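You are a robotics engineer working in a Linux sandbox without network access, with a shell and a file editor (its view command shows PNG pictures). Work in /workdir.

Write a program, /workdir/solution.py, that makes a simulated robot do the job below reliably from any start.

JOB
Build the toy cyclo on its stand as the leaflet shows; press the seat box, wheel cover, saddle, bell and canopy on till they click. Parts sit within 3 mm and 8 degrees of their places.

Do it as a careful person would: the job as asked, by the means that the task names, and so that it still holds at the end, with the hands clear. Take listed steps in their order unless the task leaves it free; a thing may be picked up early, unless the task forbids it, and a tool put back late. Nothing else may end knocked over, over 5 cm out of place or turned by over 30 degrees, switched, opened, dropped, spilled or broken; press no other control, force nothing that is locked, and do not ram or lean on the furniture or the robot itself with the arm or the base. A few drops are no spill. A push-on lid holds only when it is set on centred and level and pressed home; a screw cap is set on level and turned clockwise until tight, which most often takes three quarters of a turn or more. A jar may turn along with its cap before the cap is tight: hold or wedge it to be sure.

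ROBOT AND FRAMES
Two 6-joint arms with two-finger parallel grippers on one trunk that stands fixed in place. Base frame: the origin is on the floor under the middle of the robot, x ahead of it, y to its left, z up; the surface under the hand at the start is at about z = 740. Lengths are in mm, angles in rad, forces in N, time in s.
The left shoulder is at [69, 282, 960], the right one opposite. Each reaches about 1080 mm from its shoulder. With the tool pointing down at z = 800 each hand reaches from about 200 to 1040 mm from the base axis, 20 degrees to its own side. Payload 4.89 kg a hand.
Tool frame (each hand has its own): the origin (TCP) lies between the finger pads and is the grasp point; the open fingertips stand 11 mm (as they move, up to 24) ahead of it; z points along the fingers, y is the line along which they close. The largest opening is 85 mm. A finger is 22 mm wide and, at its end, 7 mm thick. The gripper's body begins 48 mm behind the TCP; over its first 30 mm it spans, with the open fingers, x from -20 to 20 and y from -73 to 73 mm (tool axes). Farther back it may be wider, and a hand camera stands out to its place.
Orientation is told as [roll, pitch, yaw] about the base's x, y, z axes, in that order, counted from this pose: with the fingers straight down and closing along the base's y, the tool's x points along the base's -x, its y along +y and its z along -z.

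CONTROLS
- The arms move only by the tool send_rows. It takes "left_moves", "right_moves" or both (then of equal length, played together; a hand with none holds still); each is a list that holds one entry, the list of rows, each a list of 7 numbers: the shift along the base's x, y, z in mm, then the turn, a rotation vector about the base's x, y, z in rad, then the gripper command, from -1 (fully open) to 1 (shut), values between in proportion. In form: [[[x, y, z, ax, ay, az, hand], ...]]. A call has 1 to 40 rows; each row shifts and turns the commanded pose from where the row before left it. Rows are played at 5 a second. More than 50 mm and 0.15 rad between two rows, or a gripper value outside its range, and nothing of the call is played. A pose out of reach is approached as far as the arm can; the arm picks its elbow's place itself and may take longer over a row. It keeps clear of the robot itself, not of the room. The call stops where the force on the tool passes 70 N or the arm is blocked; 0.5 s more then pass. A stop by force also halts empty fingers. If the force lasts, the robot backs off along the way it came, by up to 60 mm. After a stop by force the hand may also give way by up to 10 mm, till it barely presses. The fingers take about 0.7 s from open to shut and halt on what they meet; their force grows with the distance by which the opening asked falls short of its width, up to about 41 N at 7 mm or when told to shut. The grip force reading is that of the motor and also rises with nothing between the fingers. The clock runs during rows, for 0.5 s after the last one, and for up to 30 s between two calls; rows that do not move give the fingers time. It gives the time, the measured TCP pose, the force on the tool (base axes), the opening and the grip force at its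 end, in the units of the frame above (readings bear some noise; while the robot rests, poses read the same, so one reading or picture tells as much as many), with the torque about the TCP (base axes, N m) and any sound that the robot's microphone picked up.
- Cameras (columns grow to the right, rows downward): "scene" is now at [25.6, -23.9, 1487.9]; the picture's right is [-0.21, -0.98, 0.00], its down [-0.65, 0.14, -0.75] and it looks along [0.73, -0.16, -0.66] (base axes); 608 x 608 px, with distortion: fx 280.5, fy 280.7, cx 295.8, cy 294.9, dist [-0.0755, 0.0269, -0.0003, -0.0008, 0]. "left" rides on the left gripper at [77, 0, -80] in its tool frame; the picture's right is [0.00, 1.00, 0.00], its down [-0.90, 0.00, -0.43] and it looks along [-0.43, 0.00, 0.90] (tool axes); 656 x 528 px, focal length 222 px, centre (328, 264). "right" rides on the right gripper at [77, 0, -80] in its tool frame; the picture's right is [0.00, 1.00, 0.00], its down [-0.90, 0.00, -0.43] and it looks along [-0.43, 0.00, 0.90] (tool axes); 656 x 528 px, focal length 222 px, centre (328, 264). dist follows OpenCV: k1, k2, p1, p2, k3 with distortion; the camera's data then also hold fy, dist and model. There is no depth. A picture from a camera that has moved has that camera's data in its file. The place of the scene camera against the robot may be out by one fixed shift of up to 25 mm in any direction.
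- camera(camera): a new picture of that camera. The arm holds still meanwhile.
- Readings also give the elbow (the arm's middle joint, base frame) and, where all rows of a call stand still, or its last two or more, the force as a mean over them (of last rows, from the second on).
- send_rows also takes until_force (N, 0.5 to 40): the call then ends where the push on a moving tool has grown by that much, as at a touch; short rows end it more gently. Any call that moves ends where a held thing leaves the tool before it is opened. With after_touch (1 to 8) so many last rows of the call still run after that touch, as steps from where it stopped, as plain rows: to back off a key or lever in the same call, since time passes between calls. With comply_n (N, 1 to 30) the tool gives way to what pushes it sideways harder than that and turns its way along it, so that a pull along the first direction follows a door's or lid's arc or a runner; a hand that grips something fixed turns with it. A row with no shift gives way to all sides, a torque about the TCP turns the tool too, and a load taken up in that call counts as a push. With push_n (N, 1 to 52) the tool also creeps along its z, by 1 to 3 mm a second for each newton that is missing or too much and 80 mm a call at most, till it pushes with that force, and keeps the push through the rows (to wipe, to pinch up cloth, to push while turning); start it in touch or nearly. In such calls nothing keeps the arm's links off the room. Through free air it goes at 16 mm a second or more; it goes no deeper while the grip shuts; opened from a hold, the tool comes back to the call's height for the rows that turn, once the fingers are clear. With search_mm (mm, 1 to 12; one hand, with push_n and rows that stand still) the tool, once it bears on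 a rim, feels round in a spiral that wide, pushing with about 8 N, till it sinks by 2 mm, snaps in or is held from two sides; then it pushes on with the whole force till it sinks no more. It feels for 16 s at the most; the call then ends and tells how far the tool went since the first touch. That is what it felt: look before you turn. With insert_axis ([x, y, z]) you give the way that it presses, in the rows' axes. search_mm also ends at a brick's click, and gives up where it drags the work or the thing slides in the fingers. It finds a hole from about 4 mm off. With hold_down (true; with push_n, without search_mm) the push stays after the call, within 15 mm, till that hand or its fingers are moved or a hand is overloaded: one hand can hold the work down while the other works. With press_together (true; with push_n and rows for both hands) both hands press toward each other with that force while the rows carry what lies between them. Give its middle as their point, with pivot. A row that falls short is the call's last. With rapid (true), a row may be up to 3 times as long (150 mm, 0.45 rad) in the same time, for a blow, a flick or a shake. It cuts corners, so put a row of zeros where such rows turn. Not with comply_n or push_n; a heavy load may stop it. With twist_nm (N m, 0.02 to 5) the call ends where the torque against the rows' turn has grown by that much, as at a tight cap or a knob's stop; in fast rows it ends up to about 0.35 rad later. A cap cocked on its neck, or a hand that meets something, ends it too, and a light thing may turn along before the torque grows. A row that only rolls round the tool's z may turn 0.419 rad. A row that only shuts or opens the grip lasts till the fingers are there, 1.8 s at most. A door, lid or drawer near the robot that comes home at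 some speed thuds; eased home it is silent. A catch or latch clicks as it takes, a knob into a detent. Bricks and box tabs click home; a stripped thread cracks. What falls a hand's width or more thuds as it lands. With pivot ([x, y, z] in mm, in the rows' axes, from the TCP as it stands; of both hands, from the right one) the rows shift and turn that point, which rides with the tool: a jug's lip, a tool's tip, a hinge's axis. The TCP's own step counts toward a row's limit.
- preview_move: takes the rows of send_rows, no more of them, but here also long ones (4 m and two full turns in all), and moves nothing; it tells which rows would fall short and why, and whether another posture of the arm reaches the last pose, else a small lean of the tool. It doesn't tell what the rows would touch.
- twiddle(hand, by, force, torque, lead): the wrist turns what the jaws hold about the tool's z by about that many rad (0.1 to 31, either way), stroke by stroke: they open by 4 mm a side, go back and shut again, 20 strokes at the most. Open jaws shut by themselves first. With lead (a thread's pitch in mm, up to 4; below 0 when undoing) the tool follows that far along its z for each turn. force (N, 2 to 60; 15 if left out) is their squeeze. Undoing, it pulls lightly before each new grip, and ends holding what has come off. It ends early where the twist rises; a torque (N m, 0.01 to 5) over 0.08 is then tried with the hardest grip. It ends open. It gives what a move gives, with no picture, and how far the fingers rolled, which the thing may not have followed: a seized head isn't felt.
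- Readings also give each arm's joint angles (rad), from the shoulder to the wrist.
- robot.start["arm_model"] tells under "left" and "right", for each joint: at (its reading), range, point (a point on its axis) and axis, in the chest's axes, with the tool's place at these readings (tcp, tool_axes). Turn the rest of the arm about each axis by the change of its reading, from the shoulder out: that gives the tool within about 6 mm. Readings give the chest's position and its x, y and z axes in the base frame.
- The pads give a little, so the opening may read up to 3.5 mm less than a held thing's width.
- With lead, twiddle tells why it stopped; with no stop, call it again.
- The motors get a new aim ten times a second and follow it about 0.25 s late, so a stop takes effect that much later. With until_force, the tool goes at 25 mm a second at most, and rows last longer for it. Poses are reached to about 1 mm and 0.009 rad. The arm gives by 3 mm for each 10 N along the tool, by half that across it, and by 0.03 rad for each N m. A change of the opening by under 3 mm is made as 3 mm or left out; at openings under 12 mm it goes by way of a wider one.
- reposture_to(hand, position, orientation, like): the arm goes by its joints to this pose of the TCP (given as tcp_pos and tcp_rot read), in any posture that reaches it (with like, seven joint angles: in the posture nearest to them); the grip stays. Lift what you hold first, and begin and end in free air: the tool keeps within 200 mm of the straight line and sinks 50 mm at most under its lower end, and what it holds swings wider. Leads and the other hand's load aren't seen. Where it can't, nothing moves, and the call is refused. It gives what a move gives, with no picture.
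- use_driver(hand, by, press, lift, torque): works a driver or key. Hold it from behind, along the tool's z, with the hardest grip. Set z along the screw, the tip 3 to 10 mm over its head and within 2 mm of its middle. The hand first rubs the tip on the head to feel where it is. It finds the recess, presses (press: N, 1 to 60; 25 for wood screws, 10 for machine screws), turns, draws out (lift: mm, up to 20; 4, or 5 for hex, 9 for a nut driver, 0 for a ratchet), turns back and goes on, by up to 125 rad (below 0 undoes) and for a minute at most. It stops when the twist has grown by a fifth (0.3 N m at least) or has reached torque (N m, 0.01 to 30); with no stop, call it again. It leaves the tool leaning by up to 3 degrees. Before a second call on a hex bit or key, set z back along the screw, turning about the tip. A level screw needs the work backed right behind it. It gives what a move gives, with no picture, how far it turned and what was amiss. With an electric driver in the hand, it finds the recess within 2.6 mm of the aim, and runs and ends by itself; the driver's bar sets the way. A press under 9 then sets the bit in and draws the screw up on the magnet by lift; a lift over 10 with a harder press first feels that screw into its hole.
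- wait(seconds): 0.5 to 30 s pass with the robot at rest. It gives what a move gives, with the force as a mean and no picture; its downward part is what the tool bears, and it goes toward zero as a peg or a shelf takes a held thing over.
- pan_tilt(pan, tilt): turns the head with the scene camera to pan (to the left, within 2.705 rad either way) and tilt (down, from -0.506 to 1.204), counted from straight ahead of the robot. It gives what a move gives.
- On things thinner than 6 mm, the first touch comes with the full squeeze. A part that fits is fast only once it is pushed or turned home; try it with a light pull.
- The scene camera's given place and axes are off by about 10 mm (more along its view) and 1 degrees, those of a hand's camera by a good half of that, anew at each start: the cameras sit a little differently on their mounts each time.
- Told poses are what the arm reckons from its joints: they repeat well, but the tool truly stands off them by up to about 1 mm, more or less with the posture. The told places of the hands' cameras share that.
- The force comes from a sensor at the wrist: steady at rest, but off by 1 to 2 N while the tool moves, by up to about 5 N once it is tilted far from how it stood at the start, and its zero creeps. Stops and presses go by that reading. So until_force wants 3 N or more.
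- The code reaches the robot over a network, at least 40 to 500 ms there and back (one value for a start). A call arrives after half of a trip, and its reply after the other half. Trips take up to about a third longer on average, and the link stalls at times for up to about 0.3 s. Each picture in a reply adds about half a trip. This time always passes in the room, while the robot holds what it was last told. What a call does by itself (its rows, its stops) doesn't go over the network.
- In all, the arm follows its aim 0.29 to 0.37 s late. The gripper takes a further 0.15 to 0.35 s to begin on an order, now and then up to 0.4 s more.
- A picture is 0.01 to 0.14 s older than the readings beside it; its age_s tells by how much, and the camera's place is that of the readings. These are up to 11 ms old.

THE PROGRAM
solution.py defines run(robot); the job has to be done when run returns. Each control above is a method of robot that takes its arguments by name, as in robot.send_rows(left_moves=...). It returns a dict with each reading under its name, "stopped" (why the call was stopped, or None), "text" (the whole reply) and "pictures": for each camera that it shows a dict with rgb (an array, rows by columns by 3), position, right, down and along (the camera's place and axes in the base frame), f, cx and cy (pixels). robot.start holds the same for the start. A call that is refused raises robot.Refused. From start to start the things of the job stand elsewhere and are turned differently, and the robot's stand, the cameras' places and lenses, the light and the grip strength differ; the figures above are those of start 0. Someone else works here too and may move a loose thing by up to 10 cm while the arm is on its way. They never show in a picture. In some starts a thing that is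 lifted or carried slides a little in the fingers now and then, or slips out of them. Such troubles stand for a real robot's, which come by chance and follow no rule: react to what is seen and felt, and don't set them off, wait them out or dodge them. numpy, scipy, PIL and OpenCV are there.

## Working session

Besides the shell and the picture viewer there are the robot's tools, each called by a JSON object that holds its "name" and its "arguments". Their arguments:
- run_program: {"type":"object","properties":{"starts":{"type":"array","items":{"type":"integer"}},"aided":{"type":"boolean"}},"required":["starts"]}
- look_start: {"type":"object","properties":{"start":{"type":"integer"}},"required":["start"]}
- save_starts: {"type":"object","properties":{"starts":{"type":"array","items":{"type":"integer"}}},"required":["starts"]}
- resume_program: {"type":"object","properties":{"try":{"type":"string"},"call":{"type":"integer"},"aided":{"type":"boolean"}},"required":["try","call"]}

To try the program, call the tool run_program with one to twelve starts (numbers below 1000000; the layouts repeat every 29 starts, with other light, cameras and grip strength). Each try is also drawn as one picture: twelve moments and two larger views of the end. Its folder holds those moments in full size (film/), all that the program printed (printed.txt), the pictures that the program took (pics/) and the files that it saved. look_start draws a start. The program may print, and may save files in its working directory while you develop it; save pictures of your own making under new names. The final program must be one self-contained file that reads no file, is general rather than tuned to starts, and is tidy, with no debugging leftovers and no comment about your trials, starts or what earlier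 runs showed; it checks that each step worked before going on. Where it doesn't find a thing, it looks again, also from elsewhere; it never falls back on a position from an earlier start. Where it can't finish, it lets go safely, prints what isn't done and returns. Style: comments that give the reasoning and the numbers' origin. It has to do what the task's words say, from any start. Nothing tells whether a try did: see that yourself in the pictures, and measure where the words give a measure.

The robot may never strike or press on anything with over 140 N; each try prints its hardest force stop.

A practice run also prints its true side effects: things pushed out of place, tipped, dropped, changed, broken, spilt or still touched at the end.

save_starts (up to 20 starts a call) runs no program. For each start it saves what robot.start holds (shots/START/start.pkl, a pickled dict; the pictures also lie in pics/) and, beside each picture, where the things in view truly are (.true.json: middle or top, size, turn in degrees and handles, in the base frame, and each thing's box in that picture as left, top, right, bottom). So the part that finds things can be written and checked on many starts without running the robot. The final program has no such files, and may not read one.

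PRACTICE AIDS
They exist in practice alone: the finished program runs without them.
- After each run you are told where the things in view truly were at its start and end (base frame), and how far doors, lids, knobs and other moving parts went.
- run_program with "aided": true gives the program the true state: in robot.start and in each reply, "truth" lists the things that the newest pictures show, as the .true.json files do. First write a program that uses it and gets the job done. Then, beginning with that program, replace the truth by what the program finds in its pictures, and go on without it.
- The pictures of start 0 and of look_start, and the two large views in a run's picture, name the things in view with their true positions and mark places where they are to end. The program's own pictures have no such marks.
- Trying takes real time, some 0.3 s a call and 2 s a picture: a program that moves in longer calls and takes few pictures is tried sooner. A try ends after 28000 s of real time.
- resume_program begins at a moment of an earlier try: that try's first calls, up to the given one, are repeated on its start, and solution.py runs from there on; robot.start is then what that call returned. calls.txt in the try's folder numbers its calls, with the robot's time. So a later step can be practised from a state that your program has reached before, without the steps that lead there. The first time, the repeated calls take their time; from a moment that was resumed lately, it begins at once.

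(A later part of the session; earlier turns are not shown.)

{"name": "run_program", "arguments": {"starts": [197,198,199,200,201,202,203,204]}}

```text
start 197: the program ran to its end; ended at 1363 s after 571 calls; force stops 0; side effects: none; picture: runs/065_start197/film.png
truly, at the start (base frame, mm): cyclo frame middle [551.0, 203.0, 753.0], turned 18.0 degrees; front wheel pair middle [765.0, 374.0, 786.0], turned -90.0 degrees; pedal crank middle [575.0, 376.0, 786.0], turned -90.0 degrees; single wheel middle [660.0, 376.0, 786.0], turned -90.0 degrees; footrest middle [766.0, -102.0, 760.0], turned 104.0 degrees; handlebar middle [610.0, -263.0, 784.0], turned -108.0 degrees; seat pad middle [620.0, -421.0, 748.0], turned 0.0 degrees; backrest middle [799.0, -331.0, 784.0], turned -141.0 degrees; seat box middle [467.0, -376.0, 759.0], turned 109.0 degrees; wheel cover middle [497.0, -142.0, 761.0], turned 76.0 degrees; saddle middle [426.0, -267.0, 753.0], turned -78.0 degrees; bell middle [699.0, -327.0, 748.0], turned 54.0 degrees; canopy middle [752.0, 185.0, 749.0], turned 92.0 degrees
truly, at the end (base frame, mm): cyclo frame middle [620.0, 6.0, 797.0], turned -90.0 degrees; front wheel pair middle [621.0, 82.0, 795.0], turned -91.0 degrees; pedal crank middle [620.0, -22.0, 795.0], turned -91.0 degrees; single wheel middle [620.0, -112.0, 795.0], turned -90.0 degrees; footrest middle [620.0, 143.0, 820.0], turned -90.0 degrees; handlebar middle [620.0, 21.0, 844.0], turned -90.0 degrees; seat pad middle [620.0, 88.0, 837.0], turned -91.0 degrees; backrest middle [620.0, 56.0, 873.0], turned -92.0 degrees; seat box middle [620.0, 80.0, 819.0], turned -90.0 degrees; wheel cover middle [619.0, -113.0, 821.0], turned -91.0 degrees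; saddle middle [620.0, -21.0, 834.0], turned -90.0 degrees; bell middle [620.0, 21.0, 888.0], turned 52.0 degrees; canopy middle [621.0, 88.0, 918.0], turned -92.0 degrees
seat box: stopped in row 1 (right hand): the held thing left the tool; the commanded pose is now the measured one
footrest: the footrest doesn't go onto its pegs
footrest: stopped in row 19 (left hand): the held thing left the tool; the commanded pose is now the measured one
handlebar: stopped in row 16 (right hand): the held thing left the tool; the commanded pose is now the measured one
The cyclo is built.

start 198: the program ran to its end; ended at 1000 s after 421 calls; force stops 0; side effects: none; picture: runs/065_start198/film.png
truly, at the start (base frame, mm): cyclo frame middle [551.0, 155.0, 753.0], turned 172.0 degrees; front wheel pair middle [815.0, 275.0, 786.0], turned -90.0 degrees; pedal crank middle [625.0, 276.0, 786.0], turned -90.0 degrees; single wheel middle [710.0, 276.0, 786.0], turned -90.0 degrees; footrest middle [828.0, -343.0, 760.0], turned -12.0 degrees; handlebar middle [762.0, -418.0, 784.0], turned -81.0 degrees; seat pad middle [810.0, -487.0, 748.0], turned 107.0 degrees; backrest middle [483.0, -269.0, 784.0], turned 12.0 degrees; seat box middle [555.0, -171.0, 759.0], turned 80.0 degrees; wheel cover middle [731.0, -339.0, 761.0], turned 91.0 degrees; saddle middle [542.0, -501.0, 753.0], turned -1.0 degrees; bell middle [661.0, -604.0, 748.0], turned 154.0 degrees; canopy middle [794.0, -5.0, 749.0], turned -93.0 degrees
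truly, at the end (base frame, mm): cyclo frame middle [670.0, -94.0, 797.0], turned -90.0 degrees; front wheel pair middle [670.0, -17.0, 795.0], turned -90.0 degrees; pedal crank middle [670.0, -122.0, 795.0], turned -90.0 degrees; single wheel middle [670.0, -212.0, 795.0], turned -90.0 degrees; footrest middle [670.0, 44.0, 820.0], turned -90.0 degrees; handlebar middle [670.0, -80.0, 844.0], turned -90.0 degrees; seat pad middle [670.0, -11.0, 837.0], turned -90.0 degrees; backrest middle [670.0, -44.0, 873.0], turned -91.0 degrees; seat box middle [670.0, -19.0, 819.0], turned -90.0 degrees; wheel cover middle [670.0, -212.0, 821.0], turned -90.0 degrees; saddle middle [670.0, -120.0, 834.0], turned -90.0 degrees; bell middle [670.0, -80.0, 888.0], turned -68.0 degrees; canopy middle [671.0, -12.0, 918.0], turned -91.0 degrees
frame: stopped in row 1 (left hand): the held thing left the tool; the commanded pose is now the measured one
footrest: the footrest isn't where it was
footrest: stopped in row 15 (right hand): the held thing left the tool; the commanded pose is now the measured one
The cyclo is built.

start 199: the program ran to its end; ended at 1025 s after 436 calls; force stops 0; side effects: none; picture: runs/065_start199/film.png
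truly, at the start (base frame, mm): cyclo frame middle [714.0, 210.0, 753.0], turned -167.0 degrees; front wheel pair middle [865.0, 374.0, 786.0], turned -90.0 degrees; pedal crank middle [675.0, 376.0, 786.0], turned -90.0 degrees; single wheel middle [760.0, 376.0, 786.0], turned -90.0 degrees; footrest middle [925.0, 65.0, 760.0], turned 8.0 degrees; handlebar middle [904.0, -286.0, 784.0], turned -112.0 degrees; seat pad middle [810.0, -439.0, 748.0], turned 43.0 degrees; backrest middle [935.0, -159.0, 784.0], turned 136.0 degrees; seat box middle [841.0, -132.0, 759.0], turned 93.0 degrees; wheel cover middle [619.0, -180.0, 761.0], turned -45.0 degrees; saddle middle [529.0, -59.0, 753.0], turned 66.0 degrees; bell middle [813.0, -212.0, 748.0], turned 135.0 degrees; canopy middle [549.0, 57.0, 749.0], turned 87.0 degrees
truly, at the end (base frame, mm): cyclo frame middle [720.0, 5.0, 797.0], turned -90.0 degrees; front wheel pair middle [720.0, 81.0, 795.0], turned -91.0 degrees; pedal crank middle [720.0, -23.0, 795.0], turned -90.0 degrees; single wheel middle [719.0, -113.0, 795.0], turned -90.0 degrees; footrest middle [721.0, 142.0, 820.0], turned -90.0 degrees; handlebar middle [720.0, 20.0, 844.0], turned -90.0 degrees; seat pad middle [720.0, 87.0, 836.0], turned 90.0 degrees; backrest middle [720.0, 55.0, 872.0], turned -91.0 degrees; seat box middle [720.0, 80.0, 819.0], turned -90.0 degrees; wheel cover middle [719.0, -113.0, 821.0], turned 90.0 degrees; saddle middle [720.0, -21.0, 834.0], turned -90.0 degrees; bell middle [720.0, 20.0, 888.0], turned -21.0 degrees; canopy middle [721.0, 87.0, 918.0], turned -91.0 degrees
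seat box: the seat box isn't where it was
footrest: stopped in row 21 (left hand): the held thing left the tool; the commanded pose is now the measured one
seat pad: stopped in row 13 (right hand): the held thing left the tool; the commanded pose is now the measured one
seat pad: stopped in row 11 (right hand): the held thing left the tool; the commanded pose is now the measured one
The cyclo is built.

start 200: the program ran to its end; ended at 1130 s after 492 calls; force stops 0; side effects: none; picture: runs/065_start200/film.png
truly, at the start (base frame, mm): cyclo frame middle [641.0, 241.0, 753.0], turned -9.0 degrees; front wheel pair middle [765.0, 375.0, 786.0], turned -90.0 degrees; pedal crank middle [575.0, 376.0, 786.0], turned -90.0 degrees; single wheel middle [660.0, 376.0, 786.0], turned -90.0 degrees; footrest middle [838.0, 5.0, 760.0], turned -75.0 degrees; handlebar middle [803.0, -299.0, 784.0], turned -105.0 degrees; seat pad middle [768.0, -108.0, 748.0], turned 42.0 degrees; backrest middle [624.0, -288.0, 784.0], turned 167.0 degrees; seat box middle [431.0, -273.0, 759.0], turned 107.0 degrees; wheel cover middle [580.0, -404.0, 761.0], turned -52.0 degrees; saddle middle [711.0, -257.0, 753.0], turned 161.0 degrees; bell middle [427.0, -183.0, 748.0], turned 172.0 degrees; canopy middle [756.0, 89.0, 749.0], turned -9.0 degrees
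truly, at the end (base frame, mm): cyclo frame middle [620.0, 6.0, 797.0], turned -90.0 degrees; front wheel pair middle [620.0, 82.0, 795.0], turned -90.0 degrees; pedal crank middle [620.0, -22.0, 795.0], turned -90.0 degrees; single wheel middle [620.0, -112.0, 795.0], turned -90.0 degrees; footrest middle [620.0, 144.0, 820.0], turned -90.0 degrees; handlebar middle [620.0, 21.0, 844.0], turned -90.0 degrees; seat pad middle [619.0, 89.0, 837.0], turned -90.0 degrees; backrest middle [620.0, 57.0, 873.0], turned -91.0 degrees; seat box middle [620.0, 81.0, 819.0], turned -90.0 degrees; wheel cover middle [620.0, -112.0, 821.0], turned 90.0 degrees; saddle middle [620.0, -20.0, 834.0], turned -90.0 degrees; bell middle [620.0, 21.0, 888.0], turned 116.0 degrees; canopy middle [621.0, 89.0, 918.0], turned -92.0 degrees
handlebar: stopped in row 3 (right hand): the held thing left the tool; the commanded pose is now the measured one
handlebar: stopped in row 8 (right hand): the held thing left the tool; the commanded pose is now the measured one
canopy: stopped in row 3 (left hand): the held thing left the tool; the commanded pose is now the measured one
The cyclo is built.

start 201: the program ran to its end; ended at 818 s after 371 calls; force stops 0; side effects: none; picture: runs/065_start201/film.png
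truly, at the start (base frame, mm): cyclo frame middle [694.0, 205.0, 753.0], turned -3.0 degrees; front wheel pair middle [765.0, 324.0, 786.0], turned -90.0 degrees; pedal crank middle [575.0, 326.0, 786.0], turned -90.0 degrees; single wheel middle [660.0, 326.0, 786.0], turned -90.0 degrees; footrest middle [499.0, -117.0, 760.0], turned 22.0 degrees; handlebar middle [650.0, -335.0, 784.0], turned -116.0 degrees; seat pad middle [800.0, -158.0, 748.0], turned -102.0 degrees; backrest middle [429.0, -154.0, 784.0], turned -168.0 degrees; seat box middle [540.0, -425.0, 759.0], turned -143.0 degrees; wheel cover middle [844.0, -297.0, 761.0], turned -66.0 degrees; saddle middle [519.0, -233.0, 753.0], turned 86.0 degrees; bell middle [622.0, -279.0, 748.0], turned 108.0 degrees; canopy middle [469.0, 56.0, 749.0], turned -11.0 degrees
truly, at the end (base frame, mm): cyclo frame middle [620.0, -44.0, 797.0], turned -90.0 degrees; front wheel pair middle [621.0, 32.0, 795.0], turned -91.0 degrees; pedal crank middle [619.0, -72.0, 795.0], turned -90.0 degrees; single wheel middle [619.0, -163.0, 795.0], turned -90.0 degrees; footrest middle [620.0, 93.0, 820.0], turned -90.0 degrees; handlebar middle [620.0, -30.0, 844.0], turned -90.0 degrees; seat pad middle [620.0, 38.0, 837.0], turned 180.0 degrees; backrest middle [620.0, 6.0, 873.0], turned -91.0 degrees; seat box middle [620.0, 30.0, 819.0], turned -90.0 degrees; wheel cover middle [619.0, -163.0, 821.0], turned 90.0 degrees; saddle middle [620.0, -71.0, 834.0], turned -90.0 degrees; bell middle [620.0, -30.0, 888.0], turned 127.0 degrees; canopy middle [620.0, 37.0, 918.0], turned -91.0 degrees
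seat box: the seat box isn't where it was
saddle: the saddle isn't where it was
The cyclo is built.

start 202: the program ran to its end; ended at 908 s after 360 calls; force stops 0; side effects: none; picture: runs/065_start202/film.png
truly, at the start (base frame, mm): cyclo frame middle [666.0, 154.0, 753.0], turned -2.0 degrees; front wheel pair middle [765.0, 325.0, 786.0], turned -90.0 degrees; pedal crank middle [575.0, 326.0, 786.0], turned -90.0 degrees; single wheel middle [660.0, 326.0, 786.0], turned -90.0 degrees; footrest middle [752.0, -210.0, 760.0], turned 163.0 degrees; handlebar middle [628.0, -394.0, 784.0], turned -95.0 degrees; seat pad middle [692.0, -498.0, 748.0], turned -88.0 degrees; backrest middle [827.0, -300.0, 784.0], turned -154.0 degrees; seat box middle [456.0, -94.0, 759.0], turned 65.0 degrees; wheel cover middle [588.0, -578.0, 761.0], turned -147.0 degrees; saddle middle [446.0, -260.0, 753.0], turned -175.0 degrees; bell middle [565.0, -243.0, 748.0], turned -64.0 degrees; canopy middle [790.0, -14.0, 749.0], turned 123.0 degrees
truly, at the end (base frame, mm): cyclo frame middle [620.0, -44.0, 797.0], turned -90.0 degrees; front wheel pair middle [619.0, 32.0, 795.0], turned -90.0 degrees; pedal crank middle [621.0, -73.0, 795.0], turned -90.0 degrees; single wheel middle [620.0, -163.0, 795.0], turned -91.0 degrees; footrest middle [621.0, 93.0, 820.0], turned -90.0 degrees; handlebar middle [620.0, -30.0, 844.0], turned 90.0 degrees; seat pad middle [620.0, 38.0, 837.0], turned 180.0 degrees; backrest middle [621.0, 6.0, 873.0], turned -91.0 degrees; seat box middle [620.0, 30.0, 819.0], turned -90.0 degrees; wheel cover middle [620.0, -163.0, 821.0], turned 90.0 degrees; saddle middle [620.0, -71.0, 834.0], turned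 -90.0 degrees; bell middle [620.0, -30.0, 888.0], turned -153.0 degrees; canopy middle [621.0, 37.0, 918.0], turned -91.0 degrees
The cyclo is built.

start 203: the program ran to its end; ended at 839 s after 372 calls; force stops 0; side effects: none; picture: runs/065_start203/film.png
truly, at the start (base frame, mm): cyclo frame middle [610.0, 113.0, 753.0], turned 174.0 degrees; front wheel pair middle [815.0, 274.0, 786.0], turned -90.0 degrees; pedal crank middle [625.0, 276.0, 786.0], turned -90.0 degrees; single wheel middle [710.0, 276.0, 786.0], turned -90.0 degrees; footrest middle [802.0, -330.0, 760.0], turned 121.0 degrees; handlebar middle [753.0, -402.0, 784.0], turned -113.0 degrees; seat pad middle [805.0, -46.0, 748.0], turned -30.0 degrees; backrest middle [786.0, -210.0, 784.0], turned -107.0 degrees; seat box middle [879.0, -179.0, 759.0], turned 82.0 degrees; wheel cover middle [855.0, -503.0, 761.0], turned 166.0 degrees; saddle middle [722.0, -554.0, 753.0], turned 111.0 degrees; bell middle [630.0, -461.0, 748.0], turned 117.0 degrees; canopy middle [830.0, 72.0, 749.0], turned 20.0 degrees
truly, at the end (base frame, mm): cyclo frame middle [670.0, -95.0, 797.0], turned -90.0 degrees; front wheel pair middle [670.0, -19.0, 795.0], turned -90.0 degrees; pedal crank middle [670.0, -123.0, 795.0], turned -90.0 degrees; single wheel middle [669.0, -213.0, 795.0], turned -90.0 degrees; footrest middle [670.0, 43.0, 820.0], turned -90.0 degrees; handlebar middle [670.0, -80.0, 844.0], turned -90.0 degrees; seat pad middle [669.0, -12.0, 837.0], turned -90.0 degrees; backrest middle [670.0, -44.0, 873.0], turned -91.0 degrees; seat box middle [670.0, -20.0, 819.0], turned -90.0 degrees; wheel cover middle [669.0, -213.0, 821.0], turned 90.0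 degrees; saddle middle [670.0, -121.0, 834.0], turned -90.0 degrees; bell middle [670.0, -80.0, 888.0], turned 175.0 degrees; canopy middle [670.0, -13.0, 918.0], turned -91.0 degrees
canopy: the fingers closed to 0 mm, not 54, on the canopy
The cyclo is built.

start 204: the program ran to its end; ended at 770 s after 350 calls; force stops 0; side effects: none; picture: runs/065_start204/film.png
truly, at the start (base frame, mm): cyclo frame middle [593.0, 361.0, 753.0], turned -63.0 degrees; front wheel pair middle [865.0, 374.0, 786.0], turned -90.0 degrees; pedal crank middle [675.0, 376.0, 786.0], turned -90.0 degrees; single wheel middle [760.0, 376.0, 786.0], turned -90.0 degrees; footrest middle [788.0, -229.0, 760.0], turned -151.0 degrees; handlebar middle [765.0, -341.0, 784.0], turned -89.0 degrees; seat pad middle [831.0, -445.0, 748.0], turned -149.0 degrees; backrest middle [946.0, -349.0, 784.0], turned 0.0 degrees; seat box middle [687.0, -480.0, 759.0], turned 24.0 degrees; wheel cover middle [897.0, 18.0, 761.0], turned -20.0 degrees; saddle middle [574.0, -230.0, 753.0], turned 1.0 degrees; bell middle [684.0, -197.0, 748.0], turned 101.0 degrees; canopy middle [911.0, 199.0, 749.0], turned -93.0 degrees
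truly, at the end (base frame, mm): cyclo frame middle [720.0, 5.0, 797.0], turned -90.0 degrees; front wheel pair middle [721.0, 81.0, 795.0], turned -90.0 degrees; pedal crank middle [720.0, -24.0, 795.0], turned -90.0 degrees; single wheel middle [719.0, -114.0, 795.0], turned -90.0 degrees; footrest middle [720.0, 142.0, 820.0], turned -90.0 degrees; handlebar middle [720.0, 20.0, 844.0], turned 90.0 degrees; seat pad middle [721.0, 88.0, 837.0], turned -90.0 degrees; backrest middle [720.0, 55.0, 873.0], turned -91.0 degrees; seat box middle [720.0, 80.0, 819.0], turned -90.0 degrees; wheel cover middle [719.0, -113.0, 821.0], turned -90.0 degrees; saddle middle [720.0, -21.0, 834.0], turned -90.0 degrees; bell middle [720.0, 20.0, 888.0], turned -163.0 degrees; canopy middle [722.0, 87.0, 918.0], turned -92.0 degrees
The cyclo is built.
```

```bash
cd /workdir && md5sum solution.py final_v14.py runs/06[45]_*/solution.py | awk '{print $1}' | sort | uniq -c; echo; for d in runs/06[45]_*; do echo "$d slips=$(grep -c -E 'left the tool|slipped' $d/printed.txt) moved=$(grep -c -E 'where it was' $d/printed.txt) empty=$(grep -c 'fingers closed' $d/printed.txt) pegs=$(grep -c 'onto its pegs' $d/printed.txt) last=$(tail -1 $d/printed.txt)"; done; ls runs/065_start197/pics | wc -l; ls runs/065_start197/pics | tail -5
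```

```text
     18 512cb62dd8776a62c9c970c07b0dac8f

runs/064_start189 slips=0 moved=0 empty=0 pegs=0 last=The cyclo is built.
runs/064_start190 slips=2 moved=1 empty=0 pegs=0 last=The cyclo is built.
runs/064_start191 slips=0 moved=0 empty=0 pegs=0 last=The cyclo is built.
runs/064_start192 slips=0 moved=0 empty=0 pegs=0 last=The cyclo is built.
runs/064_start193 slips=0 moved=0 empty=1 pegs=0 last=The cyclo is built.
runs/064_start194 slips=0 moved=0 empty=0 pegs=0 last=The cyclo is built.
runs/064_start195 slips=0 moved=0 empty=0 pegs=0 last=The cyclo is built.
runs/064_start196 slips=2 moved=0 empty=1 pegs=0 last=The cyclo is built.
runs/065_start197 slips=3 moved=0 empty=0 pegs=1 last=The cyclo is built.
runs/065_start198 slips=2 moved=1 empty=0 pegs=0 last=The cyclo is built.
runs/065_start199 slips=3 moved=1 empty=0 pegs=0 last=The cyclo is built.
runs/065_start200 slips=3 moved=0 empty=0 pegs=0 last=The cyclo is built.
runs/065_start201 slips=0 moved=2 empty=0 pegs=0 last=The cyclo is built.
runs/065_start202 slips=0 moved=0 empty=0 pegs=0 last=The cyclo is built.
runs/065_start203 slips=0 moved=0 empty=1 pegs=0 last=The cyclo is built.
runs/065_start204 slips=0 moved=0 empty=0 pegs=0 last=The cyclo is built.
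278
623_left.png
626_left.json
626_left.png
628_left.json
628_left.png
```

View /workdir/runs/065_start197/film.png

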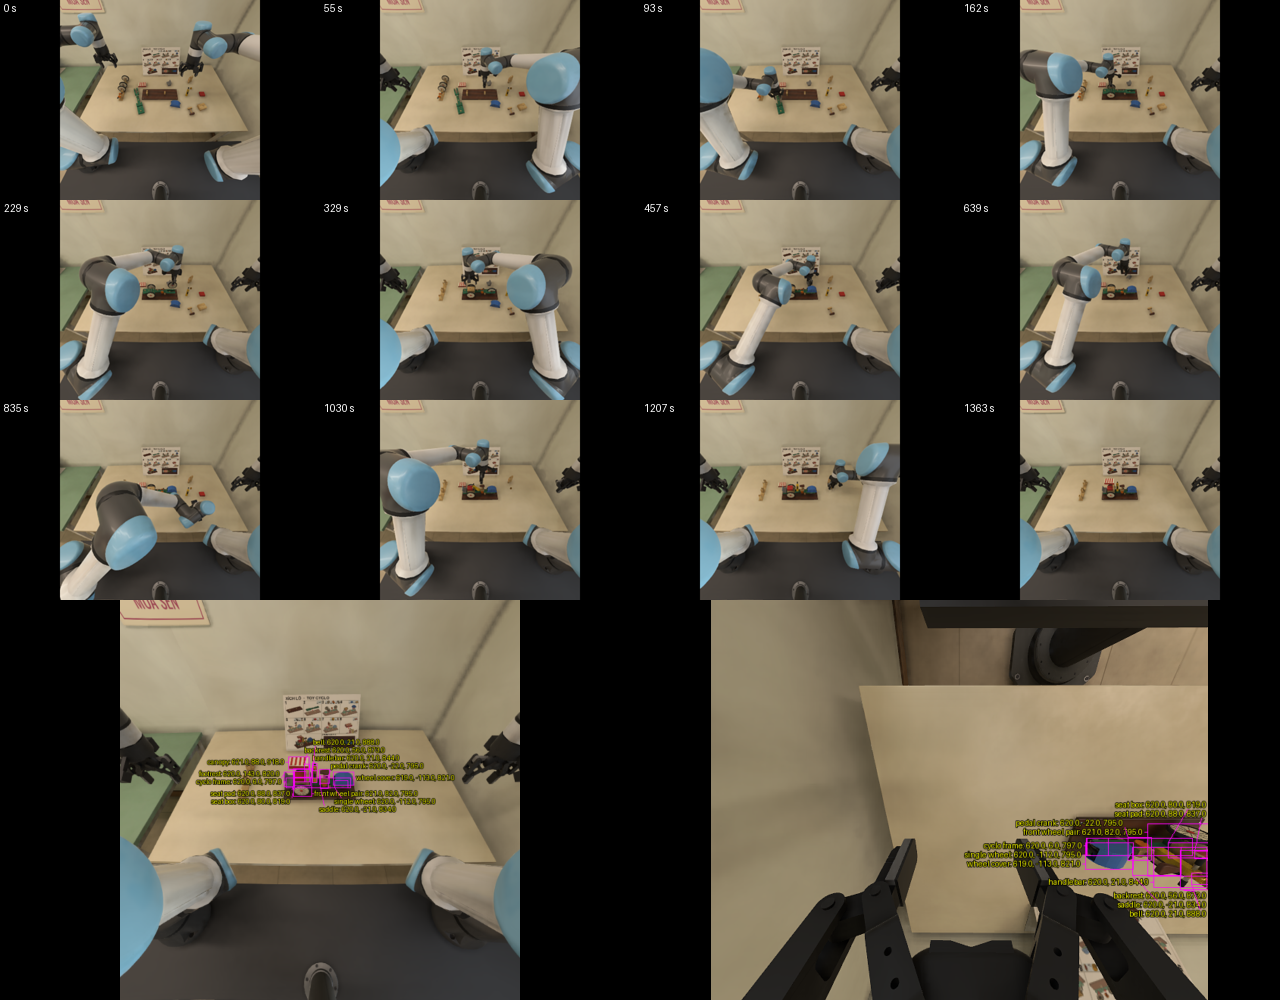

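View /workdir/runs/065_start197/pics/626_left.png

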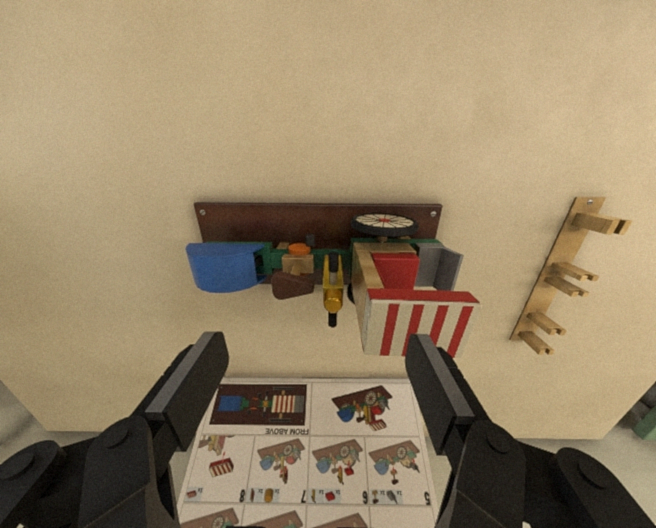

